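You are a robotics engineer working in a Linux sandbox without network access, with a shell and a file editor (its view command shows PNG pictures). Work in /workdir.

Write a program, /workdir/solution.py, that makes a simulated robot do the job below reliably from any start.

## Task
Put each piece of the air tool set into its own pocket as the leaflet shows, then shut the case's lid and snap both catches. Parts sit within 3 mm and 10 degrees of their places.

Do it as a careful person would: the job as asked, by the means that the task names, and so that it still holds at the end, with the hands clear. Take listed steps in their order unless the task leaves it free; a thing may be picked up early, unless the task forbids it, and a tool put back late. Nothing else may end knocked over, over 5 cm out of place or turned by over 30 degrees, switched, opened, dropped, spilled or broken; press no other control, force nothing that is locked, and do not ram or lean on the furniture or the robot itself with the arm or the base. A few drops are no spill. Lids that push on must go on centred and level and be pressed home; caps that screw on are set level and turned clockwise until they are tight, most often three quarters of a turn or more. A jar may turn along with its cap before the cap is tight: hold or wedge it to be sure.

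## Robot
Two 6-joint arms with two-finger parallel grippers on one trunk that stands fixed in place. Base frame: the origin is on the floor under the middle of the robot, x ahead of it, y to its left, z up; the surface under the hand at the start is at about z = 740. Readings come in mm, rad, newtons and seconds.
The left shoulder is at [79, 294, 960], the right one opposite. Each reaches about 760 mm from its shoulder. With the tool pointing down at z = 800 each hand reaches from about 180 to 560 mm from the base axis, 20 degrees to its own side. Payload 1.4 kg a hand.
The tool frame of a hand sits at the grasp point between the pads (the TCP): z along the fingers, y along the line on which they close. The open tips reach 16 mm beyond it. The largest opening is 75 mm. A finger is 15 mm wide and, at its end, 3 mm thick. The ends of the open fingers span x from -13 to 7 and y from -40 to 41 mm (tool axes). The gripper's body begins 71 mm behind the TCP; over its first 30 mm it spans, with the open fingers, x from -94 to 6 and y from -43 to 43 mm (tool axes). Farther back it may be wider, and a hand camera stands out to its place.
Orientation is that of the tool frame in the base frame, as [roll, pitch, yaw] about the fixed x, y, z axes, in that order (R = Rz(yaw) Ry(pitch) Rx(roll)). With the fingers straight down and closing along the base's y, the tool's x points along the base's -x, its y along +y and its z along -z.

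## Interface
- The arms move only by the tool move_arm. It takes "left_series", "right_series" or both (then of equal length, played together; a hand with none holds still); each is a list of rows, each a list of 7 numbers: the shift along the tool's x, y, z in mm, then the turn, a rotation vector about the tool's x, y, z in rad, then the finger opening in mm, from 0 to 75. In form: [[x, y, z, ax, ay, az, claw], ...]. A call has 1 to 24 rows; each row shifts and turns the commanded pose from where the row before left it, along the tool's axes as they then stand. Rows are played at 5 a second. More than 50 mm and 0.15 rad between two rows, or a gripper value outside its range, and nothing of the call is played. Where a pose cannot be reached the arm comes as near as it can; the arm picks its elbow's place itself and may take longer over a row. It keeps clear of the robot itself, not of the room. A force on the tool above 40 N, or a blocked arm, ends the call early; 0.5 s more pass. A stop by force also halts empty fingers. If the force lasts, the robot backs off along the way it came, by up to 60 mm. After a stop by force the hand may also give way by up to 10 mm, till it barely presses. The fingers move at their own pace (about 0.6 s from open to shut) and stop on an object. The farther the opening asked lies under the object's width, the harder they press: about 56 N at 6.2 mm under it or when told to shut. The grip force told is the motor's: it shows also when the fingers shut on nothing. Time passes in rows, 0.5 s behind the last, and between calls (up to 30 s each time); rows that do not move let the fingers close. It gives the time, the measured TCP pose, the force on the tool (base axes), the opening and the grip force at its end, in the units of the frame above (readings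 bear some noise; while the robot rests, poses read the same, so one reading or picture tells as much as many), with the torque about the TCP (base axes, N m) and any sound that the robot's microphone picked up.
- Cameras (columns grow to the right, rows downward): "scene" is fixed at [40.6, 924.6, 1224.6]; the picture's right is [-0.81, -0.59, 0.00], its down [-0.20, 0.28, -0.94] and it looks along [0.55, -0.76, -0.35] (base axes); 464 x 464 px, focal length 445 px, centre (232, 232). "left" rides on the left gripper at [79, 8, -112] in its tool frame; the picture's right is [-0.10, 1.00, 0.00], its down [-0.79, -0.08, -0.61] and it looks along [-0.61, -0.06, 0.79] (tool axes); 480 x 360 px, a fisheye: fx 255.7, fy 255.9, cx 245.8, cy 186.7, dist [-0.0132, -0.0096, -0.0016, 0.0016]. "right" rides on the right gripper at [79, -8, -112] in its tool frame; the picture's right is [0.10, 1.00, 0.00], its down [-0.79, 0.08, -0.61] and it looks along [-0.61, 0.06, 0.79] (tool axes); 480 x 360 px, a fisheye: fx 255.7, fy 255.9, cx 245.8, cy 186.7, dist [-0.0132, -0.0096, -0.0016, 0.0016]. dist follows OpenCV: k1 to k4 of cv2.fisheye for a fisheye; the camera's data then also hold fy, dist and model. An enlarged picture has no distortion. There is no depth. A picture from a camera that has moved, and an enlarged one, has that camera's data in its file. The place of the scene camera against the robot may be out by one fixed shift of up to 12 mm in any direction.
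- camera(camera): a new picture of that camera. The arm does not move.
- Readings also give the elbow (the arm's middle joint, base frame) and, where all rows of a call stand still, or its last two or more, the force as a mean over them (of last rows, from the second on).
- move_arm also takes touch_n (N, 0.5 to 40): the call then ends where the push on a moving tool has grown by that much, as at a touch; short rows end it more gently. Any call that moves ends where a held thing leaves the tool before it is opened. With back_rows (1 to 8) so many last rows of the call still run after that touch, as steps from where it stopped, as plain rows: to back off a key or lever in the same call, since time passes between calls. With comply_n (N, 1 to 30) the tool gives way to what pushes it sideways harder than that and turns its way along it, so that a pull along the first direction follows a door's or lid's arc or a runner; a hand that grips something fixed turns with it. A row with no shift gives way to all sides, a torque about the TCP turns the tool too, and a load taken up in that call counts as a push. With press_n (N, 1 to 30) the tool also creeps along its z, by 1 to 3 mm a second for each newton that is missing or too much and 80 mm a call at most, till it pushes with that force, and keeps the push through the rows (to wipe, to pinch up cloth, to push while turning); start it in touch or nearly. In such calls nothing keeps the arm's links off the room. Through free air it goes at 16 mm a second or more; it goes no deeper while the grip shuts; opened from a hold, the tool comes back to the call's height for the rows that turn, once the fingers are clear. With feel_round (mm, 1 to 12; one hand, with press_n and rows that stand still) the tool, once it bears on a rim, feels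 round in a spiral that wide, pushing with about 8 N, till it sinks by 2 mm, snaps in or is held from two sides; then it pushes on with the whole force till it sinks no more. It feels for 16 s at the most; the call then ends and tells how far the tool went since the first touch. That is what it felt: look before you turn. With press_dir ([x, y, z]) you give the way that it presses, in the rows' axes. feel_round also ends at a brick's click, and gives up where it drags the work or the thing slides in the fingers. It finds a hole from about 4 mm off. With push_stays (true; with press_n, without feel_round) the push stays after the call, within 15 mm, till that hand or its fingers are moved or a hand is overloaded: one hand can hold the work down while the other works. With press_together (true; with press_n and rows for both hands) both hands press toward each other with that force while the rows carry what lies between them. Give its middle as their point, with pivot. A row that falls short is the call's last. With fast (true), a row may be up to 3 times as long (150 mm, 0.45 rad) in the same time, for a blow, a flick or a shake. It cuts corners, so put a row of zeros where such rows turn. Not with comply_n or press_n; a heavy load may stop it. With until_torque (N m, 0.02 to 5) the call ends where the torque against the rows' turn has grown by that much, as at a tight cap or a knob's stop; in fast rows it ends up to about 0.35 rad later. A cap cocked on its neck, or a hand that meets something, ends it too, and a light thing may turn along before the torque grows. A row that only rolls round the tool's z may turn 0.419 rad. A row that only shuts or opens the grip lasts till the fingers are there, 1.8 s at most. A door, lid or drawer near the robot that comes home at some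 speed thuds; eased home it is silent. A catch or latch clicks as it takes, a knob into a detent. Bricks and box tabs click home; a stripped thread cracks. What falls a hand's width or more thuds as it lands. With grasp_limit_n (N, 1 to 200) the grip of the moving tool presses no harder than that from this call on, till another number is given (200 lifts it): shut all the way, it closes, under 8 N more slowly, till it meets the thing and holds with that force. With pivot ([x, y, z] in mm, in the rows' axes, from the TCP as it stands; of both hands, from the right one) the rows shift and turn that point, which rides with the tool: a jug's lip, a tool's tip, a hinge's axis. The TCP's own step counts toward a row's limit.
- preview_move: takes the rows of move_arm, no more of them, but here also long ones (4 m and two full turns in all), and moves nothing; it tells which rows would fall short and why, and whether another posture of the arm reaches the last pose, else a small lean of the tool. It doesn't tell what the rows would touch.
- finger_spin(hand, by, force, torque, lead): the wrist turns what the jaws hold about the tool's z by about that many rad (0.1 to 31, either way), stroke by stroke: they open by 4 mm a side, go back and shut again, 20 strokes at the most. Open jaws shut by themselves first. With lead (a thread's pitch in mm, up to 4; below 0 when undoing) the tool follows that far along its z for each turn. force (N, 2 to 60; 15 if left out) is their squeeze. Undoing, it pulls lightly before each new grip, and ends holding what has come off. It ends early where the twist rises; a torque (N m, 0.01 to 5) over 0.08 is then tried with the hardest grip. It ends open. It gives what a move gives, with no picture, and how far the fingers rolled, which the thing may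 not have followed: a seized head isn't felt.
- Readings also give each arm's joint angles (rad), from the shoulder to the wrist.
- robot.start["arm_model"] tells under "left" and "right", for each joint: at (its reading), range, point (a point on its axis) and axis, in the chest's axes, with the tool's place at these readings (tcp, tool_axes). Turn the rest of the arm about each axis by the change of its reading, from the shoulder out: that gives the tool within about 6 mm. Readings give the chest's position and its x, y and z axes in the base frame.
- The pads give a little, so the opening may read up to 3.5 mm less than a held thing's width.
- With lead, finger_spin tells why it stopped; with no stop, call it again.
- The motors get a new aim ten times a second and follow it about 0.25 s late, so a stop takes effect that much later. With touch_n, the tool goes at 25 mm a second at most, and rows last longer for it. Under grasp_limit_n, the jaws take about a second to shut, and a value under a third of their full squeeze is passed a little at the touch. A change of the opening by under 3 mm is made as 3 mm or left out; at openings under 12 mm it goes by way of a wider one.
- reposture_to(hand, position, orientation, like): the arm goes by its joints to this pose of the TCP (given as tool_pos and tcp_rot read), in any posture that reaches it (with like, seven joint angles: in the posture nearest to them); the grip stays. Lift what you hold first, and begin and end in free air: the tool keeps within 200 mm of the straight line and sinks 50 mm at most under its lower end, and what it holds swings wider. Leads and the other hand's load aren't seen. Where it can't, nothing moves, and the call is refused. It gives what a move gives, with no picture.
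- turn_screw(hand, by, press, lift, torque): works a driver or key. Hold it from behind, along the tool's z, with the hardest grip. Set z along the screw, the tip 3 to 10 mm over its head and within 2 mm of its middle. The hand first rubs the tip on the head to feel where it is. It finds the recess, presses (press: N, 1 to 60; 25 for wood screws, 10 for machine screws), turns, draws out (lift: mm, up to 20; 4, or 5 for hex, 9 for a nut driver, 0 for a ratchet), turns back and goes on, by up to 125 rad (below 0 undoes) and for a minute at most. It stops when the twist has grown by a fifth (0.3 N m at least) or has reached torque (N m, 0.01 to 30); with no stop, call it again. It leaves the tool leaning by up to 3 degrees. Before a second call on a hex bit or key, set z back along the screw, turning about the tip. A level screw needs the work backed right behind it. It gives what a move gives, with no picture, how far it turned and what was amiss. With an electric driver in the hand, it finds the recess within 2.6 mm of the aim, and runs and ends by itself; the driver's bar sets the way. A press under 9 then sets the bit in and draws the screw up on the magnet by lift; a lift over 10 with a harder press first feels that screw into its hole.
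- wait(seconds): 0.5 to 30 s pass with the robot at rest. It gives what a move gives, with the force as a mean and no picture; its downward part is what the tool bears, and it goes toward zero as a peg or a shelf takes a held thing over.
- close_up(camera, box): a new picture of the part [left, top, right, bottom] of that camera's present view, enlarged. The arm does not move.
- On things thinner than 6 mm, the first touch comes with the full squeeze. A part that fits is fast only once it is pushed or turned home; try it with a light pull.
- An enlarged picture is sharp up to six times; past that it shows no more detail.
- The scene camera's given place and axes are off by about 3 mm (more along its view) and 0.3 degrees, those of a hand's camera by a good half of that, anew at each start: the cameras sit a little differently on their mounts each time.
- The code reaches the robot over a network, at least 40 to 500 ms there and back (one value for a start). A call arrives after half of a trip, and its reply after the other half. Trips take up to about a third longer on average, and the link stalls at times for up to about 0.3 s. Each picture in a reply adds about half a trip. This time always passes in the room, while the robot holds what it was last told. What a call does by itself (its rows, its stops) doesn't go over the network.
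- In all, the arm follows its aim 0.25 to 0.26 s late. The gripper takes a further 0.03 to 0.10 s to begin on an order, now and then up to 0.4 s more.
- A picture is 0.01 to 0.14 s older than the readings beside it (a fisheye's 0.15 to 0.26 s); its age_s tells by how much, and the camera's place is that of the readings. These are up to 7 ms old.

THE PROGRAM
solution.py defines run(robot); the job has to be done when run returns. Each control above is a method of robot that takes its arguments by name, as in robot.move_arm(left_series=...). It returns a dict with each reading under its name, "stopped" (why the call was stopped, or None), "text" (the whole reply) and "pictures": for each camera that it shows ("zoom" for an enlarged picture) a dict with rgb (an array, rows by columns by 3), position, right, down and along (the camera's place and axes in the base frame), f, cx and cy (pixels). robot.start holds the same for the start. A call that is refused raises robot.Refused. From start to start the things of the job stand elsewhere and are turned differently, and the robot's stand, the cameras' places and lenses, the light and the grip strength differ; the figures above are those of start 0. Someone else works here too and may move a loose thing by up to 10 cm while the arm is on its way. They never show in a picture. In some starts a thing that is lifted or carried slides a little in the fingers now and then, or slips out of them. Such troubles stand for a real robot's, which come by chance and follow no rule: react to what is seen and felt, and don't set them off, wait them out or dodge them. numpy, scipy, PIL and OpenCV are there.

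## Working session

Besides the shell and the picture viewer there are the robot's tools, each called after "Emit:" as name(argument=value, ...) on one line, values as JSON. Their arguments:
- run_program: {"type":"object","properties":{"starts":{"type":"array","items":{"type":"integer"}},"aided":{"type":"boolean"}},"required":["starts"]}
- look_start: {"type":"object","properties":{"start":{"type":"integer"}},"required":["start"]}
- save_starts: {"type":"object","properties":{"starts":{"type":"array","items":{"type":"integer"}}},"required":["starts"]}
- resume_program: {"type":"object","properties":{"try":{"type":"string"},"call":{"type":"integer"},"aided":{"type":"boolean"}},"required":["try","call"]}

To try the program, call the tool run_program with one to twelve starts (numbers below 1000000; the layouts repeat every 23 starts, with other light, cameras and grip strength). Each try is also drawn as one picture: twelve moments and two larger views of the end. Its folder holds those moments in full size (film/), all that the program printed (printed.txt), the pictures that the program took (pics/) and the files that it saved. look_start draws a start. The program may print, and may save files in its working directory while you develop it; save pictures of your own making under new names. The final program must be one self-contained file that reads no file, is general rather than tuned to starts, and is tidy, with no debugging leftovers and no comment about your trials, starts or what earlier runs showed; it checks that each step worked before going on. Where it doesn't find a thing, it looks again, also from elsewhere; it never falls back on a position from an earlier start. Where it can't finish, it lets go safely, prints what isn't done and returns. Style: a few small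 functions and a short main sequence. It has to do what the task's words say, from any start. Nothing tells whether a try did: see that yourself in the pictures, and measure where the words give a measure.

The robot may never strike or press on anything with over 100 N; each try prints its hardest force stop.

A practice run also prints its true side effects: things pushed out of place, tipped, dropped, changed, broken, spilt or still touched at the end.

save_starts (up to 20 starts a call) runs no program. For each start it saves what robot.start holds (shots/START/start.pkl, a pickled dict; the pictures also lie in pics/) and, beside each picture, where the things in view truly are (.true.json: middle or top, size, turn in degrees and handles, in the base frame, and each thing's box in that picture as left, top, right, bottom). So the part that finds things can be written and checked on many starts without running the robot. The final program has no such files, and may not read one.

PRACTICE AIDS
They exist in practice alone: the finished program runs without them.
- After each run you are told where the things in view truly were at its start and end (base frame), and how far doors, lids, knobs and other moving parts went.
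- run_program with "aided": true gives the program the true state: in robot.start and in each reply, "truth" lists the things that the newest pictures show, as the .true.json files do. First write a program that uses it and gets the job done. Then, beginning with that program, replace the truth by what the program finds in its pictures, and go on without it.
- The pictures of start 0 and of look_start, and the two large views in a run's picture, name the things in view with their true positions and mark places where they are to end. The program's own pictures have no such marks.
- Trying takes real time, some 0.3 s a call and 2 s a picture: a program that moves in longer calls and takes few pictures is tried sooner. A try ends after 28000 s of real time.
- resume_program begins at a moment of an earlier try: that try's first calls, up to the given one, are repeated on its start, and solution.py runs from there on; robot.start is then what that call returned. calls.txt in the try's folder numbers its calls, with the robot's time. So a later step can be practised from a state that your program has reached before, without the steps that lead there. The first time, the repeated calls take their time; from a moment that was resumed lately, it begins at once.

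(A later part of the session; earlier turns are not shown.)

```bash
cd /workdir; cat src/f_find.py src/g_grasp.py
```

```text
# ---------------------------------------------------------------- finding the parts

def look_at_table(site, arm, point, radius):
    view = arm.look(np.asarray(point, float), radius)
    view.screens.append((TRAY, site.case))
    return view


def look_at_part(site, arm, part, border):
    radius = part.kind.radius + border
    return look_at_table(site, arm, part.middle, radius) if part.stands else arm.look(part.middle, radius)


def note_parts(site, parts):
    """Enter newly seen parts in place of the older entries that they supersede."""
    older = [old for old in site.loose if not any(overlap(old, new) for new in parts)]
    for kind, count in site.counts().items():
        seen = [part for part in parts if part.kind is kind]
        others = sorted((part for part in older if part.kind is kind),
                        key=lambda old: -min([norm(old.middle - new.middle) for new in seen], default=0))
        older = [part for part in older if part not in others[max(count - len(seen), 0):]]
    site.loose = older + parts
    site.standing += [part.middle[:2] for part in parts]


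def take_in(site, looks):
    """Note the parts in looks, also those that only show through the open lid."""
    parts, behind = recognise(looks, site.counts()), apply(site.case, (190, 0, -14))
    veiled = [(view.unveiled(), behind, 150) for view, centre, reach in looks if norm(centre - behind) < reach + 150]
    note_parts(site, recognise(veiled, site.counts(), parts))


def table_looks(site, arm, aside):
    """Pictures of an arm's side of the table; aside shifts the places looked from."""
    for x, pitch, range_ in ((300, 0, 390), (505, -15, 400), (710, -30, 430)):
        middle = np.array([x, (330 + aside) * arm.sign, TABLE])
        for y in (110, 330, 550) if face(site, arm, middle, -azimuth(arm, middle) * arm.sign, pitch, range_) else ():
            centre = np.array([x, y * arm.sign, TABLE + 10])
            yield look_at_table(site, arm, centre, 160), centre, 165


def survey(site, aside=0):
    take_in(site, [look for arm in site.arms for look in table_looks(site, arm, aside)])


def look_behind(site, arm):
    """Note the parts behind the case, while the lid is down."""
    looks = []
    for y in (90, -90):
        centre = apply(site.case, (200, y, -14))
        if face(site, arm, centre, 0, -25, 300):
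            looks.append((look_at_table(site, arm, centre, 130), centre, 135))
            looks[-1][0].screens.append((LID, site.case @ lid_frame(site.lid)))
    note_parts(site, recognise(looks, site.counts()))


def look_again(site, arm, part):
    """A close look at a loose part and its neighbours. Gives whether it still lies about where it did."""
    kind, radius = part.kind, part.kind.radius + 45
    view = look_at_part(site, arm, part, 45)
    T, met = track(view, part)
    seen = recognise([(view, part.middle, radius)], site.counts()) if part.stands else []
    there = [other for other in seen if overlap(other, part)]
    if there and there[0].kind is kind:
        turn = heading(inv(there[0].pose) @ part.pose)
        anew = there[0].pose @ turned(Z, round(turn / kind.period) * kind.period if kind.period else turn)
        T = max((T, met), track(view, Part(kind, anew)), key=lambda entry: entry[1])[0]
    elif there or met < (0.6 if part.stands else 0.4):
        site.loose.remove(part)
        if part.stands:
            take_in(site, [(look_at_table(site, arm, part.middle, 170), part.middle, 170)])
        return False
    part.pose = raised(T, part.middle[2] - apply(T, kind.shape.middle)[2])
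    note_parts(site, [part] + [other for other in seen if other not in there])
    return True


# ---------------------------------------------------------------- finding a part that has fallen or sits badly

def sight_case(site, view):
    """The case's pose as the arm that took the picture has to aim at it, or None where it does not show there."""
    filled = [part for part in {*site.packed, *site.handled} if part.seat is not None]
    view = View(view.picture, view.camera, view.screens + [(part.kind.shape, site.case @ part.seat) for part in filled])
    for shift in (0 * X, 4 * X, -4 * X, 4 * Y, -4 * Y):
        case, met = fit(view, None, site.case @ pose(shift), (5, 5, 5, 1, 1, 1), (5, 3, 2, 1, 0.7, 0.5))
        if met > 0.4 and distance(case, site.case) < 12 and tilt(case) < 2:
            return case
    return None


def look_among(site, arm, point, radius):
    """A picture with the known parts blanked out. On the case, the foam's pattern corrects the camera's pose."""
    view = arm.look(point, radius)
    case = sight_case(site, view) if site.floor(point) > TABLE else None
    camera = view.camera if case is None else site.case @ inv(case) @ view.camera
    known = [(part.kind.shape, part.pose) for part in site.loose + site.packed]
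    return View(view.picture, camera, view.screens + known)


def laid_down(kind, T, slant):
    """A part that rests on the table, squared up where no more than slant degrees are missing."""
    excess = tilt(T) - Part(kind, T).lean
    T = swivelled(kind.shape, T, unit(np.cross(T[:3, 2], Z)), excess if abs(excess) < slant else 0)
    return Part(kind, raised(T, TABLE - apply(T, kind.shape.points)[:, 2].min()))


def judge(site, views, kind, spot):
    """Note the part of a kind that views show near a spot, in its pocket or anyhow. Gives whether there is one."""
    for seat in site.free_seats(kind):
        part = Part(kind, site.case @ seat, seat)
        if norm(part.middle - spot) < 30 and np.mean([shows_seated(view, part, site.case) for view in views]) > 0.63:
            site.packed.append(part)
            return True
    spots = [(point, site.floor(point)) for point in (spot, *prism(circle(24, sides=5), 0, 0)[::2] + spot)]
    for merit, T in fallen_poses(views, site.case, kind, spots, 8):
        part = Part(kind, T)
        if site.floor(part.middle) == TABLE and apply(T, kind.shape.points)[:, 2].min() < TABLE + 9:
            part = laid_down(kind, T, 14)
        if merit > 0.92 and not any(norm(part.middle - other.middle) < 12 for other in site.loose + site.packed):
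            site.loose.append(part)
            return True
    return False


def inspect(site, kind, spot):
    """Look from three sides for a part near a spot. Gives whether it is there."""
    arm = site.nearest_arm(spot)
    views = [look_among(site, arm, spot, kind.radius + 55)
             for turn, pitch in ((45, -30), (0, -5), (-45, -30)) if face(site, arm, spot, turn, pitch, 230)]
    return bool(views) and judge(site, views, kind, spot)


def suspects(site, view, kind, centre, reach):
    """The points of a square where a part may lie in any posture: the likeliest on the table and on the case."""
    table, step = View(view.picture, view.camera, view.screens + [(TRAY, site.case)]), 0.7 * kind.radius + 8
    foam = apply(site.case, block(np.arange(step / 2 - 85, 90, step), np.arange(step / 2 - 142, 142, step), [5]))
    on_table = [(spot, TABLE) for _, spot in likely_spots(table, np.array([*centre[:2], TABLE + 10]), reach, [kind])]
    on_foam = [(spot, site.case[2, 3] - 2) for spot in foam if max(abs(spot - centre)) < reach]
    found = []
    for spots, least in ((on_table, 0.72), (on_foam, 0.88)):
        limit = len(found) + 3
        for merit, T in fallen_poses([view], site.case, kind, spots, 2):
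            middle = apply(T, kind.shape.middle)
            if merit > least and len(found) < limit and all(norm(middle - point) > 25 for _, point in found):
                found.append((merit - least, middle))
    return [point for _, point in sorted(found, key=merit_of, reverse=True)]


def hunt(site, kind, centres):
    """Look round each of the centres for a part in any posture. Gives whether it was found."""
    for centre in centres:
        arm = site.nearest_arm(centre)
        if face(site, arm, centre, 0, -5, 300):
            view = look_among(site, arm, centre, 140)
            if any(inspect(site, kind, spot) for spot in suspects(site, view, kind, centre, 130)):
                return True
    return False


def confirm(site, arm, part):
    """Check from where the hand is that a packed part sits in its pocket; if in doubt, it counts as missing."""
    site.packed.remove(part)
    site.handled.append(part)
    if shows_seated(look_among(site, arm, part.middle, part.kind.radius + 50), part, site.case) > 0.6:
        site.packed.append(part)
        site.stalls = 0


def review(site):
    """Check every packed part once more."""
    for arm in site.arms:
        if face(site, arm, apply(site.case, (0, 70 * arm.sign, 0)), 0, -20, 240):
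            for part in [part for part in site.packed if part.seat[1, 3] * arm.sign > 0]:
                confirm(site, arm, part)

# ---------------------------------------------------------------- planning a grasp

PITCH_COSTS = {0: 0, -15: 0.3, -28: 1, 15: 1.2, -37: 2, -44: 3, 25: 3, -50: 4, 32: 5,
               **{pitch: -0.5 * pitch - 21.5 for pitch in np.arange(-53, -67, -1.5)}}
EASY = 9                            # the highest cost of a transfer that is fine enough for a pocket

# Where a part can be taken, the best first: into its pocket, or onto the table with a lean. A fussy way ends only
# where the next step is easy.
POCKET = 'pocket'
WAYS = [POCKET, *itertools.product((0, 90, 180), (True, False))]


def lowest_tip(T, gap):
    return np.min(FINGER[0] @ (T[2, :3] * (1, 0, 1)) - (FINGER[0][:, 1] + gap / 2) * abs(T[2, 1])) + T[2, 3]


@dataclass(eq=False)
class Grasp:
    arm: Arm
    kind: Kind
    hold: np.ndarray    # the tool's pose in the part's frame
    width: float
    opening: float
    margin: float = 0.5     # the room that the hand keeps when it puts the part down

    def lift(self, place):
        """How far the hand has to rise from the part at a place for the fingertips to be well clear of it."""
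        return apply(place, self.kind.shape.points)[:, 2].max() - lowest_tip(place @ self.hold, 0) + 22

    def above(self, place):
        return raised(place @ self.hold, self.lift(place))


def strain(arm, T):
    """How awkward it is for an arm to go down to a pose; infinite where it cannot."""
    belly = np.min(BULK @ T[2, :3]) + T[2, 3] - TABLE
    if belly < 0.5 or arm.room(q := arm.inverse(T)) < 0.03:
        return np.inf
    room, elbow = min(arm.room(q), arm.room(arm.inverse(raised(T, 58)))), arm.elbow(T)
    posture = 4 * max(0.9 - elbow, 0) + 30 * max(STRETCHED - elbow, 0) + 0.3 * (abs(q[5]) + abs(q[4] - np.pi / 2))
    return 0.15 / room + posture + max(9 - belly, 0) if room > 0.03 else np.inf


def grasps(site, part):
    """The (cost, grasp) within reach for a part where it lies, the easiest first."""
    options, floor = [], max(apply(part.pose, part.kind.shape.points)[:, 2].min(), site.floor(part.middle) - 1.5)
    for frame, width, opening, cost in part.kind.grips:
        contact = part.pose @ frame @ pose(Z * 5)
        roll = np.degrees(np.arcsin(np.clip(contact[2, 0], -1, 1)))
        for side, (pitch, extra) in itertools.product((1, -1) if abs(roll) < 35 else (), PITCH_COSTS.items()):
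            T = hand(contact[:3, 3], heading(contact) + 90 * side, pitch, -roll * side) @ pose(-PINCH)
            T = raised(T, contact[2, 3] - 5 - lowest_tip(T, 0))
            short = max(floor + 3 - lowest_tip(T, opening), 0)
            T = raised(T, short)
            options += [(cost + extra + abs(roll) / 10 + short + strain(arm, T) + site.whim(),
                         Grasp(arm, part.kind, inv(part.pose) @ T, width, opening))
                        for arm in site.free_arms() if short < 4.5]
    return sorted((option for option in options if option[0] < np.inf), key=merit_of)


def can_lower(site, part, grasp, place, margin):
    """Whether the hand is clear of everything on its way down to the part at a place."""
    arm, T, boxes = grasp.arm, place @ grasp.hold, site.boxes(grasp.arm, [part, 'idle arm', 'table'])
    return all(clearance(arm, arm.inverse(raised(T, up)), boxes, grasp.opening) > need
               for up, need in ((0, margin), (12, margin + 2), (grasp.lift(place), margin + 6)))


def can_take(site, part, grasp, give=0):
    fingers = apply(grasp.hold, np.vstack(both_fingers(FINGER_SKIN, grasp.opening)))
    margin = (2 if part.stands else 0.5) - give
    return part.kind.shape.apart(fingers) > 2 and can_lower(site, part, grasp, part.pose, margin)


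def best_place(site, part, grasp, places, limit, suits=lambda place: True):
    """The easiest (cost, place) under the limit at which a grasp can put a part down, or None."""
    options = [(extra + 1.5 * strain(grasp.arm, place @ grasp.hold), place) for extra, place in places]
    options = sorted((option for option in options if option[0] < limit), key=merit_of)
    return next((o for o in options if can_lower(site, part, grasp, o[1], grasp.margin) and suits(o[1])), None)


def pocket_places(site, grasp):
    """The (cost, pose) of a part as deep in a free pocket of its kind as the fingers can take it."""
    kind, tips = grasp.kind, lowest_tip(grasp.hold, grasp.opening)
    seat = raised(site.case @ site.free_seats(kind)[0], max(kind.depth + 0.8 - tips, 0))
    return [(0, seat @ turned(Z, yaw)) for yaw in np.arange(0, 360, kind.period or 20) if tips > 3.8]


def table_spots(site, part, arm, boxes):
    """The (cost, frame) of free spots of the table near an arm, in all headings."""
    bearing = np.vstack([apply(site.case, TRAY.points)[:, :2], *site.standing])
    low, high = bearing.min(0) + max(part.kind.radius - 35, 0), bearing.max(0)
    grid = block(np.arange(max(low[0], 280), min(high[0], 570), 45), np.arange(30, 520, 55) * arm.sign, [TABLE])
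    crowding = lambda spot: 6 * np.exp(-gap_to(boxes, spot[None] + Z * 10, part.kind.radius) / 30)
    spots = [(norm(spot - part.middle) / 200 + crowding(spot) + site.whim() / 2, spot)
             for spot in grid if low[1] < spot[1] < high[1]]
    return [(cost, pose(spot) @ turned(Z, yaw))
            for cost, spot in sorted(spots, key=merit_of)[:6] for yaw in range(0, 360, 30)]


def table_chooser(site, part, lean, fussy):
    later = site.supposing(0, lid=LID_OPEN, holder=None, loose=[other for other in site.loose if other is not part])
    states = site, later, later.supposing(FULL_DRAW)
    each = (state.boxes(site.free_arms()[0], [part, 'idle arm', 'table']) for state in states)
    kind, boxes, known = part.kind, [np.concatenate(column) for column in zip(*each)], {}
    spots = {arm: table_spots(later, part, arm, boxes) for arm in site.free_arms()}
    slants = part.lean > lean == 0 and kind.shape.high[2] < 25      # a flat part settles from a slant by itself
    angles = (0, 15, -15, 30, -30) if slants else (90, -90) if lean == 90 else (lean,)

    def suits(place):
        moved = laid_down(kind, place, 45)
        key = (*moved.middle.round(), *moved.pose[:2, 2].round(1), round(heading(moved.pose)) % (kind.period or 1))
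        if key not in known:
            known[key] = gap_to(boxes, apply(place, kind.skin)) > 12 and (
                not fussy or best_grasp(later, moved, (lean - 90, False) if lean else POCKET, EASY - 2))
        return known[key]

    def choose(grasp, limit):
        across = heading(grasp.hold @ turned(Z, 90)) if lean or part.lean else 0
        stances = [(abs(abs(angle) - lean) / 7, kind.resting(turned(X, angle) @ turned(Z, -across)))
                   for angle in angles]
        places = [(cost + extra, spot @ stance) for cost, spot in spots[grasp.arm] for extra, stance in stances]
        return best_place(site, part, grasp, places, limit, suits)

    return choose


def chooser(site, part, way):
    """A function that gives, for a grasp and a limit, the best (cost, place) at the end of a way, or None."""
    if way == POCKET:
        return lambda grasp, limit: best_place(site, part, grasp, pocket_places(site, grasp), limit)
    return table_chooser(site, part, *way)


def best_grasp(site, part, way, easy=EASY):
    """The easiest grasp that takes a part along a way, or None."""
    lean, limit = (0, easy) if way == POCKET else (way[0], np.inf)
    if not 0 <= part.lean - lean <= (0 if way == POCKET else 90):
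        return None
    best, choose = None, chooser(site, part, way)
    for cost, grasp in grasps(site, part):
        option = cost + 0.5 < limit and can_take(site, part, grasp) and choose(grasp, limit - cost)
        if option:
            best, limit = grasp, cost + option[0] - 0.5
    return best
```

```bash
cd /workdir; cat src/h_handle.py src/i_lid.py
```

```text
# ---------------------------------------------------------------- picking up and putting down

def regrip_fits(view, arm):
    """Fits of the load to a picture, from ever wilder guesses of how it may have shifted and turned in the jaws."""
    kind, across = arm.load.kind, heading(inv(arm.grip) @ turned(Z, 90))
    turns = [(0, 0, 0)] + [axis * angle for axis in (Y, Z) for angle in (-0.2, 0.2, -0.4, 0.4)]
    for shift, turn in itertools.product((0 * X, -5 * X, 5 * X, 5 * Z), turns):
        guess = arm.tool @ pose(PINCH + shift, turn) @ pose(-PINCH) @ arm.grip
        yield fit(view, kind.shape, guess, (0.7, 3, 3, 2, 0.3, 4 if kind.period else 0.1), SPANS, across)


def see_load(arm, border=12, fresh=False):
    """Measure how the part lies in the jaws. Gives the view. A grip that is not fresh is kept unless it shows wrong."""
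    part, shape = arm.load, arm.load.kind.shape
    view = arm.look(apply(arm.tool @ arm.grip, shape.middle), part.kind.radius + border)
    bare, held, met = View(view.picture, view.camera, view.screens[:1]), arm.tool @ arm.grip, 0
    if not fresh:
        met = fit(bare, shape, held, [0.12] * 6, (1, 0.5))[1]
        slid = fit(bare, shape, held, (0.12, 0.12, 3, 2, 0.3, 0.3), SPANS, heading(inv(arm.grip) @ turned(Z, 90)))
        held, met = slid if slid[1] > met + 0.12 else (held, met)
    if met < 0.6:
        met = max(met + 0.2, 0.5)
        for found in regrip_fits(bare, arm):
            held, met = max((held, met), found, key=lambda entry: entry[1])
            if found[1] > 0.75:
                break
    part.pose, arm.grip = held, inv(arm.tool) @ held
    view.screens[1] = (shape, held)
    return view


def pick(site, part, grasp):
    """From above a part, take it and lift it clear."""
    arm, lift = grasp.arm, grasp.lift(part.pose)
    arm.opening = grasp.opening
    arm.line(raised(part.pose @ grasp.hold, lift - 8), 10, still=1)
    seen, met = track(look_at_part(site, arm, part, 20), part)
    T = (seen if met > 0.55 else part.pose) @ grasp.hold
    aim = raised(T, arm.sinks)
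    if arm.lower(aim, touch_n=18) and distance(arm.tool, aim) > 3:
        arm.line(raised(T, lift))
        raise Trouble(f'the fingers met something on their way to the {part.kind.name}')
    arm.jaws(0, grasp_limit_n=40)
    if not -4 < arm.gap - grasp.width < 8:
        arm.jaws(grasp.opening)
        arm.line(raised(T, lift))
        raise Trouble(f'the jaws missed the {part.kind.name}')
    site.loose.remove(part)
    arm.load, arm.grasp = part, replace(grasp, width=arm.gap)
    arm.grip = pose((inv(arm.tool) @ aim)[:3, 3] * (1, 0, 1)) @ inv(grasp.hold)
    arm.line(raised(T, 18), 6, still=1)
    see_load(arm, fresh=True)
    arm.sinks += np.clip(0.4 * (part.pose @ grasp.hold - arm.tool)[2, 3], -1, 1)


def fetch(site, part, grasp):
    """Look at a part from close by and pick it up. Gives False where it lies so that the grasp no longer suits."""
    arm = grasp.arm
    site.handled.append(part)
    site.stalls += 1
    bearable = strain(arm, part.pose @ grasp.hold) + 1 + site.stalls
    for _ in range(2):
        arm.opening = min(grasp.opening + 15, 75)
        travel(site, arm, grasp.above(part.pose))
        if not (look_again(site, arm, part) and strain(arm, part.pose @ grasp.hold) < bearable
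                and can_take(site, part, grasp, 5)):
            return False
        if distance(arm.tool, grasp.above(part.pose)) < 20:
            break
    pick(site, part, grasp)
    return True


def release(arm):
    """Open the jaws and draw the hand up. Gives the part."""
    part, arm.load, opening = arm.load, None, min(arm.grasp.width + 9, arm.grasp.opening)
    arm.jaws(opening)
    for _ in range(5):
        if arm.gap < opening - 2:       # wedged in a pocket, the fingers would lift the case
            arm.jaws(0)
            arm.nudge(3 * Z)
            arm.jaws(opening)
    arm.line(raised(arm.tool, arm.grasp.lift(arm.tool @ arm.grip) + 5), 8, still=1)
    return part


def set_down(site, arm, place):
    """Stand the load on the table."""
    travel(site, arm, raised(place @ inv(arm.grip), 20))
    see_load(arm)
    arm.line(raised(place @ inv(arm.grip), -2), 2.5, still=1)
    site.loose.append(laid_down(release(arm).kind, place, 45))


def case_in(site, view):
    case = sight_case(site, view)
    if case is None:
        raise Trouble('the case is not where it was')
    return case


def press_in(site, arm, place):
    """Look how far the load has sunk, and press on while it gives. Gives the eye, the case and the load's height."""
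    shape, last = arm.load.kind.shape, 0
    while True:
        view = arm.look(apply(site.case @ place, shape.middle), arm.load.kind.radius + 50)
        case = case_in(site, view)
        height = (inv(case) @ arm.tool @ arm.grip)[2, 3]
        if not place[2, 3] + 1.5 < height < last - 1.3:
            return view.eye, case, height
        arm.line(raised(arm.tool, max(place[2, 3] - height - 2, -10)), 2, still=1)
        last = height


def insert(site, arm, place):
    """Set the load into its pocket. Each miss tells how far the joints' friction and the eye for depth mislead."""
    kind, place, bias = arm.load.kind, inv(site.case) @ place, np.zeros(6)
    depth = -place[2, 3]
    enough = max(0.7 * depth, 3 + kind.radius / 70)     # a long part can sink some way with one end on the rim
    travel(site, arm, raised(site.case @ place @ inv(arm.grip), depth + 15))
    for attempt in range(14):
        goal = place @ pose((*circle(attempt // 5 * 0.8, sides=5)[2 * attempt % 5], 0))     # later ones feel round
        aim = case_in(site, see_load(arm, 50)) @ goal @ pose(bias[:3], bias[3:]) @ inv(arm.grip)
        arm.follow([arm.inverse(raised(aim, depth + up)) for up in (9, -min(depth + 3, 7))], 2, still=1)
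        eye, case, height = press_in(site, arm, place)
        if height < -enough:
            break
        if height < -2.1:       # the fingers may bear on the foam: sinking as far once more will do
            enough = max(0.7 * depth - 0.6, 2)
        else:                   # it bears on the rim, so its true height is nil
            foot = arm.tool @ arm.grip
            arm.grip = inv(arm.tool) @ pose(0.7 * np.clip(height, -1.3, 1.5) * unit(foot[:3, 3] - eye)) @ foot
        bias -= 0.35 * np.clip(twist(inv(case @ goal) @ arm.tool @ arm.grip), -2.5, 2.5) * (1, 1, 0, 0, 0, 1)
        arm.line(raised(arm.tool, 16 - min(height, 0)), 6, still=1)
    else:
        raise Trouble(f'the {kind.name} does not go into its pocket')
    for step in range(8):       # the fingers have to open above the foam
        short = 1.5 - lowest_tip(inv(case) @ arm.tool, arm.gap)
        if short > 1.3:
            arm.nudge(Z * min(short, 2)) if step else arm.line(raised(arm.tool, short), 1.5, still=1)
    part = release(arm)
    part.seat = raised(place, depth - kind.depth)
    part.pose = site.case @ part.seat
    site.packed.append(part)

# ---------------------------------------------------------------- the lid and its catches

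TAB_PINCH = 12      # newtons, light enough for the tab to pivot
AJAR = 8            # degrees


def lid_strain(site, arm):
    """How awkward it is for an arm to swing the lid by its tab; infinite where it cannot."""
    room = min(arm.room(arm.inverse(site.tab_pose(angle))) for angle in np.linspace(0, LID_OPEN, 10))
    return 1 / room if room > 0.02 else np.inf


def lid_arms(site):
    return sorted(site.arms, key=lambda arm: lid_strain(site, arm))


def sight_tab(site, arm):
    """How far the tab shows from where the arm expects it."""
    lid = site.case @ lid_frame(site.lid)
    view = arm.look(apply(lid, TAB), 45)
    seen, met = max((fit(view, TAB_AND_RIM, lid @ pose(shift), (2, 2, 1, 0.5, 0.5, 1.5), (4, *SPANS))
                     for shift in block((-5, 0, 5), (-4, 4), (-2, 3))), key=lambda entry: entry[1])
    return np.clip(apply(seen, TAB) - apply(lid, TAB), -8, 8) * (met > 0.75)


def take_lid(site, arm):
    arm.opening, site.tab_miss = 75, 0
    relocate_case(site, arm)
    T, over_rim = site.tab_pose(site.lid), X * (-4 if site.lid else 0)
    travel(site, arm, T @ pose(over_rim - Z * 35))
    for deeper in (0, 5):
        site.tab_miss = sight_tab(site, arm)
        aim = pose(site.tab_miss) @ T @ pose(Z * deeper)
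        arm.follow([arm.inverse(aim @ pose(over_rim - Z * back)) for back in (24, 12, 0)], 6, still=1)
        for _ in range(3):
            if distance(arm.tool, aim) > 2.5:
                arm.nudge(0.8 * (aim - arm.tool)[:3, 3])
        arm.jaws(0, grasp_limit_n=TAB_PINCH)
        if abs(arm.gap - TAB_WIDTH) < 4:
            site.holder = arm
            return
        arm.jaws(75)
        arm.line(T @ pose(over_rim - Z * 35), 8, still=1)
    raise Trouble('the jaws missed the tab of the lid')


def check_tab(arm):
    if arm.gap < TAB_WIDTH - 6:
        raise Trouble('the tab of the lid slipped out of the jaws')


def swing_lid(site, angle):
    """Swing the held lid to an angle; the last of its way down is slow."""
    if angle < AJAR < site.lid:
        swing_lid(site, AJAR)
    arm, angles = site.holder, np.linspace(site.lid, angle, 15)
    park(site, site.other(arm))
    stopped = arm.follow([arm.inverse(site.tab_pose(a)) for a in angles[1:]], 1.5 if angle < AJAR else 12, still=1)
    reached = min(angles, key=lambda a: distance(site.tab_pose(a), arm.tool))
    short = stopped and abs(reached - angle) > 5
    site.lid = max(reached if short else angle, 0)
    check(short and stopped)
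    check_tab(arm)


def in_the_way(site, way):
    """The loose parts that the case would meet in being drawn that far."""
    passed = [blend(site.case, site.supposing(way).case, step / 8) for step in range(1, 9) if way != site.drawn]
    return [part for part in site.loose
            if any(TRAY.apart(apply(inv(case) @ part.pose, part.kind.skin)) < 3 for case in passed)]


def can_draw(site, arm, way):
    """Whether an arm can still work the lid with the case drawn that far, and nothing lies in the way."""
    trial = site.supposing(way)
    return way == site.drawn or (
        trial.case[0, 3] > 400 and lid_strain(trial, arm) < np.inf and not in_the_way(site, way))


def haul(arm, goal):
    """Drag what the jaws hold toward a pose, with the jaws kept level and as far as the arm can go; then ease off."""
    for _ in range(20):
        lag, twisted = apply(goal, PINCH) - apply(arm.tool, PINCH), twist(inv(arm.tool) @ goal)[3:] * (1, 0, 1)
        if norm(lag[:2]) < 6 or arm.nudge(np.clip(0.7 * lag, -10, 10), 0.7 * twisted):
            break
    arm.run(list(np.linspace(arm.command, arm.motors, 12)), still=1)


def draw_case(site, way):
    """Slide the case by the tab of its lid till it is drawn that far; 0 puts it back in its place."""
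    arm, trial = site.holder, replace(site.supposing(way), steep=True)
    if way == site.drawn or not can_draw(site, arm, way):
        return
    swing_lid(site, AJAR)       # the soft arm dips as it pushes, and must not bear down on the case
    arm.jaws(0, grasp_limit_n=40)
    site.drawn, site.steep, goal = max(way, site.drawn), True, trial.tab_pose(AJAR)
    if way:
        arm.line(goal, 4, still=2)
    haul(arm, goal)
    check_tab(arm)
    site.drawn = way
    site.move_case(pose((apply(arm.tool, PINCH) - apply(goal, PINCH)) * (1, 1, 0)) @ trial.case)
    check(arm.line(site.tab_pose(AJAR), 6, grasp_limit_n=TAB_PINCH))


def leave_lid(site):
    arm, site.holder, site.steep = site.holder, None, bool(site.drawn)
    arm.jaws(75)
    arm.line(arm.tool @ pose(Z * -35) if site.lid else pose((-10, 0, 45)) @ arm.tool, 8)


def open_lid(site):
    draw_case(site, 0)
    swing_lid(site, LID_OPEN)
    leave_lid(site)


def shut_lid(site):
    if site.lid:
        take_lid(site, lid_arms(site)[0])
        draw_case(site, 0)
        swing_lid(site, -2.5)
        leave_lid(site)


def snap(site, arm, catch):
    """Push a catch's lever up and home with the flat of the shut fingers."""
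    shut_lid(site)
    relocate_case(site, arm)
    if site.lid:
        raise Trouble('the lid is not shut')
    fingers = turned(Y, -np.interp(site.case[0, 3], (410, 460), (28, 38))) @ hand((0, 0, 0), -90 * arm.sign)
    at = lambda x, z: site.case @ catch @ pose((x, 0, z)) @ fingers @ pose((1, 0, -16))
    arm.jaws(0)
    travel(site, arm, at(-45, 40))
    arm.lower(at(-45, 7))
    arm.follow([arm.inverse(at(x, z)) for x, z in ((-28, 8), (-17, 14), (-4, 21))], 4, still=2)
    for _ in range(4):
        if not arm.clicked:
            arm.nudge(4 * site.case[:3, 0])
    snapped = arm.clicked
    arm.line(at(-30, 55), 8)
    arm.opening = 75
    if not snapped:
        raise Trouble('a catch did not click')
```

```bash
cd /workdir; cat src/j_main.py; cat build.py; cat dev/hook.py; ls dev tmp | head -120
```

```text
# ---------------------------------------------------------------- the job

def put_away(site, arm, way):
    """Put the load down at the end of a way, or of the next best one that the grip allows."""
    part = arm.load
    for way, margin in itertools.product(WAYS[WAYS.index(way):], (0.5, -2)):
        option = chooser(site, part, way)(replace(arm.grasp, hold=inv(arm.grip), margin=margin), np.inf)
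        if option and way == POCKET:
            insert(site, arm, option[1])
            arm.jaws(75)
            return confirm(site, arm, part)
        if option:
            return set_down(site, arm, option[1])
    raise Trouble(f'no place to put the {part.kind.name} down')


def transfer(site, parts, ways):
    """Move one of the parts along the best of the ways that any can take. Gives whether there was such a way."""
    for way, part in itertools.product(ways, parts):
        grasp = best_grasp(site, part, way)
        if grasp:
            if fetch(site, part, grasp):
                put_away(site, grasp.arm, way)
            return True
    return False


def within_reach(site, part):
    return any(can_take(site, part, grasp) for _, grasp in grasps(site, part))


def way_out(site, part, holders):
    """How to get at a part behind the case with some reach to spare: (holder, lid angle, draw, way), or None."""
    best, least = None, np.inf
    stages = (15, 0), (2, 0), (2, FULL_DRAW / 2), (2, FULL_DRAW)
    for (angle, draw), way, holder in itertools.product(stages, WAYS[1:3], holders):
        trial = site.supposing(draw, lid=angle, holder=holder)
        grasp = least > 3 and can_draw(site, holder, draw) and best_grasp(trial, part, way)
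        if grasp and (cost := strain(grasp.arm, part.pose @ grasp.hold) + site.whim()) < least - 0.5:
            best, least = (holder, angle, draw, way), cost
    return best


def fetch_from_behind(site, part):
    """With the lid lowered by one hand, let the other bring out a part and all others that the lid is in the way of.

    Gives whether that may help.
    """
    holders, hindering = lid_arms(site)[::-1 if site.stalls % 2 else 1], in_the_way(site, FULL_DRAW)
    cleared = replace(site, loose=[other for other in site.loose if other not in hindering])
    plan = way_out(cleared, part, holders)
    if plan and plan[2] and transfer(site, hindering, WAYS[1:3]):
        return True
    plan = way_out(site, part, holders) if hindering else plan
    if not plan:
        return False
    blocked = [other for other in site.loose if other is not part and not within_reach(site, other)]
    take_lid(site, plan[0])
    for _ in range(3):
        holder, angle, draw, way = plan
        draw_case(site, draw)
        swing_lid(site, angle)
        transfer(site, [part], [way])
        plan = part in site.loose and way_out(site, part, [holder])
        if not plan:
            break
    for other in blocked * 2:
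        if other in site.loose:
            transfer(site, [other], [way])
    open_lid(site)
    relocate_case(site, holder)
    return True


def peek(site):
    take_lid(site, lid_arms(site)[0])
    swing_lid(site, 15)
    look_behind(site, site.other(site.holder))
    open_lid(site)


def search(site, kind):
    """Look for a missing part: round where it last was, then standing anywhere, then lying anywhere."""
    missing, tiles = site.missing(kind), block((300, 480, 660), range(-540, 541, 180), [TABLE + 10])
    steps = [lambda: survey(site, -150), lambda: peek(site), lambda: survey(site, 100), lambda: hunt(site, kind, tiles)]
    lost = [part for part in site.handled if part.kind is kind and part not in site.loose + site.packed]
    if lost:
        last = np.array([*lost[-1].middle[:2], site.floor(lost[-1].middle) + 8])
        foam = apply(site.case, block((-55, 0, 55), (-105, -35, 35, 105), [8]))
        near, foam = (sorted(points, key=lambda point: norm(point - last)) for points in (tiles, foam))
        steps = [lambda: inspect(site, kind, last), lambda: hunt(site, kind, [last, *near[:4]]),
                 lambda: any(inspect(site, kind, spot) for spot in foam if norm(spot - last) < 200),
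                 lambda: hunt(site, kind, near[4:9]), *steps]
    for step in steps:
        step()
        if site.missing(kind) < missing:
            site.handled = [part for part in site.handled if part not in lost[-1:]]
            return
    raise Trouble(f'the {kind.name} was not found')


def advance(site, kind):
    """Bring a part of the kind into its pocket, or one step nearer to it."""
    if site.missing(kind):
        return search(site, kind)
    parts = [part for part in site.loose if part.kind is kind]
    parts = [part for part in parts if not part.stands] or parts
    part = parts[0]
    crowd = [other for other in site.loose
             if other is not part and norm(other.middle - part.middle) < kind.radius + other.kind.radius + 25]
    if not (transfer(site, parts, WAYS) or part.stands and fetch_from_behind(site, part)
            or transfer(site, crowd, WAYS[1:])):
        inward = unit((site.nearest_arm(part.middle).base - part.middle) * (1, 1, 0))
        part.pose = pose(6 * inward) @ part.pose        # from close by it may look nearer


def pack(site, kind):
    for _ in range(6 + 4 * len(kind.seats)):
        if site.counts()[kind]:
            advance(site, kind)
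    if site.counts()[kind]:
        raise Trouble(f'the {kind.name} cannot be brought to its pocket')


def pack_again(site):
    """Look at every pocket, and put right what has come out of place."""
    review(site)
    for kind in KINDS:
        pack(site, kind)


def recover(site):
    """Get the hands clear and empty, the case's place known and, while there is more to pack, the lid open."""
    if site.holder and site.holder.gap < TAB_WIDTH - 6:
        leave_lid(site)
        site.lid = LID_OPEN
    for arm in site.free_arms():
        if arm.tool[2, 3] < TABLE + 120:
            arm.line(raised(arm.tool, 50), 8)
    if not site.holder:
        relocate_case(site, min(site.arms, key=lambda arm: distance(arm.tool, site.case)))
    for arm in site.arms:
        if arm.load:
            put_away(site, arm, WAYS[1])
    if not site.holder and not site.lid and any(site.counts().values()):
        take_lid(site, lid_arms(site)[0])
    if site.holder:
        open_lid(site)


def insist(site, step, *args):
    """Do a step, trying again after trouble. Gives whether it is done."""
    for attempt in range(7):
        try:
            if attempt and site.home is not None:
                recover(site)
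            step(site, *args)
            return True
        except Trouble as trouble:
            print(f'Setback: {trouble}.')
    return False


def withdraw(site):
    """Let go of everything and take the hands away, as far as that can be done."""
    with contextlib.suppress(Trouble):
        if site.holder or any(arm.load for arm in site.arms):
            recover(site)
    for arm in site.arms:
        with contextlib.suppress(Trouble):
            if arm.load:
                arm.line(raised(arm.tool, TABLE - arm.tool[2, 3]), 5, touch_n=15)
                release(arm)
            if arm is site.holder:
                leave_lid(site)
            if site.case is not None:
                park(site, arm)


def run(robot):
    site = Site([Arm(robot, side) for side in ('left', 'right')])
    steps = [('find the case', calibrate), ('find the parts', survey),
             *((f'pack the {kind.name}', pack, kind) for kind in KINDS),
             ('check the pockets', pack_again), ('shut the lid', shut_lid),
             *((f'snap the {arm.side} catch', snap, arm, catch) for arm, catch in zip(site.arms, CATCHES))]
    while steps and insist(site, *steps[0][1:]):
        del steps[0]
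    withdraw(site)
    print('Not done: ' + ', '.join(step[0] for step in steps) if steps else 'The case is packed, shut and snapped.')
"""build.py final | build.py dev NAME (runs dev/NAME.py:run with logging)"""
import sys,glob
src=''.join(open(f).read() for f in sorted(glob.glob('/workdir/src/*.py'))).rstrip()+'\n'
open('/workdir/dev/main.py','w').write(src)
if len(sys.argv)>1 and sys.argv[1]=='final': open('/workdir/solution.py','w').write(src)
elif len(sys.argv)>2:
    open('/workdir/solution.py','w').write(f"import sys\nsys.path.insert(0,'/workdir/dev')\nfrom {sys.argv[2]} import run\n")
print(src.count('\n'),'lines')
"""dev-only logging round main"""
import sys,pickle,time,traceback; sys.path.insert(0,'/workdir/dev')
import numpy as np, main
from numpy.linalg import inv,norm
np.set_printoptions(precision=1,suppress=True,linewidth=200)
LOG=[]; F=None; STATE={}
def say(*a,show=False):
    global F
    if F is None: F=open('notes.txt','w')
    s=' '.join(f'{v:.2f}' if isinstance(v,(float,np.floating)) else str(v) for v in a)
    F.write(f"[{STATE.get('n',0)}] {s}\n"); F.flush()
    if show: print(s)
class Spy:
    def __init__(s,robot): s._r=robot; s.start=robot.start; s.Refused=robot.Refused; STATE.update(n=0,pic=0,last=robot.start); LOG.append(dict(kind='start',start=robot.start))
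    def __getattr__(s,name):
        f=getattr(s._r,name)
        def g(**kw):
            if STATE['n']>STATE.get('maxn',1100) or time.process_time()>1100: raise KeyboardInterrupt('BUDGET')
            r=f(**kw); STATE['n']+=1
            if r.get('pictures'): STATE['pic']+=1
            if name=='reposture_to': say('REPOSTURE',kw['position'],r[kw['hand']+'_tool_pos'],r['stopped'])
            if name=='move_arm':
                STATE['last']=r
                LOG.append(dict(kind='move',n=STATE['n'],kw=kw,r={k:v for k,v in r.items() if k!='pictures'}))
                extra=[l for l in r['text'].split('\n') if not l.startswith(('time','left_','right_','chest','left joints','right joints'))]
                if extra or r['stopped']: say('   reply:',r['stopped'],extra)
            if r.get('truth'): STATE['truth']=r['truth']
            return r
        return g
_look=main.Arm.look
def look(self,*a,**k):
    v=_look(self,*a,**k); v.pic=STATE['pic']
    LOG.append(dict(kind='look',n=STATE['n'],pic=v.pic,side=self.side,camera=v.camera,tool=self.tool,gap=self.gap,motors=self.motors,command=self.command,play=self.play,errors=self.errors,
        picture={k:x for k,x in v.picture.items() if k!='rgb'},truth=STATE.get('truth'),tag=STATE.get('tag') or sys._getframe(1).f_code.co_name,load=(self.load.kind.name,self.grip) if self.load else None))
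    return v
main.Arm.look=look
def scene(robot,box=None):
    r=robot.camera(camera='scene') if box is None else robot.close_up(camera='scene',box=box)
    return r['pictures']['scene' if box is None else 'zoom']
def scene_at(robot,point,radius):
    if 'scene' not in STATE: STATE['scene']=robot.start.get('pictures',{}).get('scene') or scene(robot)
    p=STATE['scene']; v=main.View(p,main.camera_pose(p)); c=v.project(np.array(point,float)); h=max(20,p['f']*radius/np.linalg.norm(point-v.eye))
    c=np.clip(c,h,464-h); return scene(robot,[int(x) for x in np.r_[c-h,c+h]])
def wrap(fn):
    def run(robot):
        t=time.time()
        try: fn(Spy(robot))
        except BaseException: s=traceback.format_exc(); say(s); print(s.strip().split("\n")[-1][:200])
        finally:
            pickle.dump(LOG,open('log.pkl','wb')); say('real',time.time()-t,'cpu',time.process_time(),'calls',STATE['n'],'pics',STATE['pic'],show=True)
    return run

import copy,os,glob
def checkpoint(site,name):
    robots=[a.robot for a in site.arms]
    for a in site.arms: a.robot=None
    pickle.dump((site,STATE['n']),open(f'ck_{name}.pkl','wb'))
    for a,r in zip(site.arms,robots): a.robot=r
    say('checkpoint',name,STATE['n'])
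def restore(robot,run,name):
    site,n=pickle.load(open(sorted(glob.glob(f'/workdir/runs/{run}*/ck_{name}.pkl'),key=len)[0],'rb')); STATE['n']=n
    site.handled=getattr(site,'handled',[]); STATE['maxn']=n+500
    for a in site.arms: a.robot=robot; a.sinks=getattr(a,'sinks',1.0)
    if site.home is None: site.home=site.case
    for p in site.loose+site.packed+site.handled+[a.load for a in site.arms if a.load]: p.kind=next(k for k in main.KINDS if k.name==p.kind.name)
    for a in site.arms:
        if a.load: a.grasp.kind=next(k for k in main.KINDS if k.name==a.grasp.kind.name)
    return site

def trace(name,fmt,before=None):
    if not hasattr(main,name): return
    f=getattr(main,name)
    def g(*a,**k):
        if before: before(*a,**k)
        r=f(*a,**k)
        if fmt: fmt(r,*a,**k)
        return r
    setattr(main,name,g)
deg=np.degrees
def tw(T): t=main.twist(T); return np.r_[t[:3],deg(t[3:])]
def truth(name,near=None):
    ts=[t for t in STATE.get('truth') or [] if name in t['name']]
    return min(ts,key=lambda t:0 if near is None else norm(np.array(t['centre'])-near)) if ts else None
def true_in_case(part):
    c=truth('air tool case') or STATE.get('truecase'); STATE['truecase']=c; t=truth(part.kind.name,part.middle)
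    if not(c and t): return ''
    return f"TRUE {np.array(t['centre'])-c['centre']-[0,0,12]} yaw {t['yaw']+90:.0f} tilt {t['tilt']} case {c['centre'][:2]} {c['yaw']}"
_fit=main.fit
def fit(view,shape,guess,*a,**k):
    T,m=_fit(view,shape,guess,*a,**k); name=next((x.name for x in main.KINDS if x.shape is shape),'case' if shape is None else 'other')
    LOG.append(dict(kind='fit',n=STATE['n'],pic=STATE['pic'],name=name,T=T,guess=guess,met=m,caller=sys._getframe(1).f_code.co_name)); STATE['met']=float(m); STATE['fits']=STATE.get('fits',[])+[m]; return T,m
main.fit=fit
def _b(arm,*a,**k):
    STATE['fits']=[]
    if k.get('fresh'): STATE['nom']=arm.grip
trace('see_load',lambda r,arm,*a,**k: say('  load pic',STATE['pic'],'met',float(max(STATE['fits'])),'n',len(STATE['fits']),'gap',arm.gap,'grip',tw(arm.grip@STATE.get('hold',np.eye(4)))),_b)
def _sp(r,site,view):
    arm=next((a for a in site.arms if a.load),None)
    if not arm or 'place' not in STATE: return
    place=STATE['place']; P=inv(r)@arm.tool@arm.grip; m=tw(inv(place)@P)
    say('    case met',STATE['met'],'miss',m,'z',P[2,3],'znom',(inv(r)@arm.tool@STATE['nom'])[2,3],'mid',main.apply(P,arm.load.kind.shape.middle),true_in_case(arm.load)[:48])
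trace('case_in',_sp)
def _ins(site,arm,place): STATE['place']=inv(site.case)@place; T=place@inv(arm.grip); say(' INSERT yaw',round(main.heading(T@main.turned(main.Z,180))),'pitch',round(main.tilt(T))-180,'q',arm.inverse(T).round(2).tolist(),'z',STATE['place'][2,3])
trace('insert',None,_ins)
trace('set_down',None,lambda site,grasp,place: say(' SET DOWN',place[:2,3],main.heading(place),'tilt',round(main.tilt(place))))
def _pick(site,part,grasp):
    STATE['hold']=grasp.hold; T=part.pose@grasp.hold
    say('PICK',part.kind.name,grasp.arm.side,part.middle,'z0',part.pose[2,3]-740,'yaw',round(main.heading(T@main.turned(main.Z,180))),'pitch',round(np.degrees(np.arctan2(T[2,0],-T[2,2]))),'tilt',round(main.tilt(part.pose)),'w',grasp.width,'t',STATE['last'].get('time'))
trace('pick',None,_pick)
trace('look_again',lambda r,site,arm,part: say('  again pic',STATE['pic'],part.kind.name,r and (part.middle-STATE['was'][0],round(main.heading(part.pose)-STATE['was'][1]))),lambda site,arm,part: STATE.update(was=(part.middle,main.heading(part.pose))))

def _seat(r,site,arm,part):
    f=LOG[-1]; say('  SEATED' if part in site.packed else '  NOT SEATED','pic',STATE['pic'],part.kind.name,'met',float(f['met']),tw(inv(f['guess'])@f['T'])[[0,1,5]],'mid',main.apply(part.seat,part.kind.shape.middle),true_in_case(part)[:48])
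trace('confirm',_seat)
trace('survey',lambda r,site,*a,**k: say('SURVEY pic',STATE['pic'],a,k,'missing',[(x.name,n-sum(p.kind is x for p in site.loose)) for x,n in site.counts().items() if n>sum(p.kind is x for p in site.loose)]))
trace('relocate_case',lambda r,site,arm: say('RELOCATE pic',STATE['pic'],arm.side,'met',STATE['met'],site.case[:2,3],main.heading(site.case)))
trace('swing_lid',None,lambda site,a,*_: say('SWING',site.holder.side,site.lid,a,'gap',site.holder.gap))
trace('draw_case',lambda r,site,way: say('DRAWN',site.drawn,'of',way,site.case[:2,3],'true',(truth('air tool case') or {}).get('centre')))
trace('snap',lambda r,*a: say('SNAPPED'))
trace('judge',lambda r,site,views,kind,spot: say('JUDGE pic',STATE['pic'],kind.name,spot,r,STATE.pop('F',''),'loose',[(p.middle,round(main.tilt(p.pose))) for p in site.loose if p.kind is kind and not p.stands],'TRUE',(truth(kind.name,spot) or {}).get('centre'),(truth(kind.name,spot) or {}).get('tilt')))
trace('fallen_poses',lambda r,*a: STATE.update(F=[(round(float(m),2),round(main.tilt(T))) for m,T in r[:3]]))
trace('suspects',lambda r,site,view,kind,centre,reach: say('SUSPECTS pic',STATE['pic'],kind.name,centre,STATE.pop('F',''),r))
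def _ck(name):
    def f(site,*a,**k):
        STATE['site']=site; checkpoint(site,str(STATE['n']))
    return f
trace('advance',None,_ck('a')); trace('recover',None,_ck('r')); trace('shut_lid',None,_ck('s')); trace('review',None,_ck('v'))
main.print=lambda *a: say('>>',*a,show=True)
trace('sight_tab',lambda r,site,arm: say('TAB pic',STATE['pic'],arm.side,r,'met',float(max(STATE['fits']))),lambda *a: STATE.update(fits=[]))
dev:
__pycache__
calib.py
casefit.py
data.py
det.py
ed.py
fake.py
hook.py
lib.py
main.py
mc.py
offline.py
rep.py
shapefit.py
t_a.py
t_catch.py
t_data.py
t_draw.py
t_drop.py
t_feel.py
t_firm.py
t_fric.py
t_full.py
t_gun.py
t_keys.py
t_lid.py
t_osc.py
t_probe.py
t_rep.py
t_settle.py
t_slip.py
t_str.py
t_tab.py

tmp:
R.pkl
a.png
b.png
c1.py
c2.py
c3.py
c4.py
c5.py
c6.py
c7.py
c8.py
c9.py
cal0.pkl
case1.py
case2.py
case3.py
d1.py
d10.py
d11.py
d12.py
d13.py
d2.py
d3.py
d4.py
d5.py
d6.py
d7.py
d8.py
d9.py
dr.py
e1.py
e10.py
e2.py
e3.py
e4.py
e5.py
e6.py
e7.py
e8.py
e9.py
errs.pkl
f1.py
f1.txt
f2.py
f2.txt
f2_a.pkl
f2_b.pkl
f2_c.pkl
fits.pkl
fr.pkl
g1.py
g2.py
g3.py
g4.py
g5.py
h1.py
h2.py
h3.py
h4.py
h5.py
h6.py
i1.py
kin.pkl
kin1.py
kin2.py
kin3.py
l1.py
lags.py
lay.py
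lay2.py
m.py
m1.py
m2.py
m3.py
mc1.txt
mc2.txt
mont.py
mv.py
mv2.py
o1
o1.txt
o2
o2.txt
ortho.npy
```

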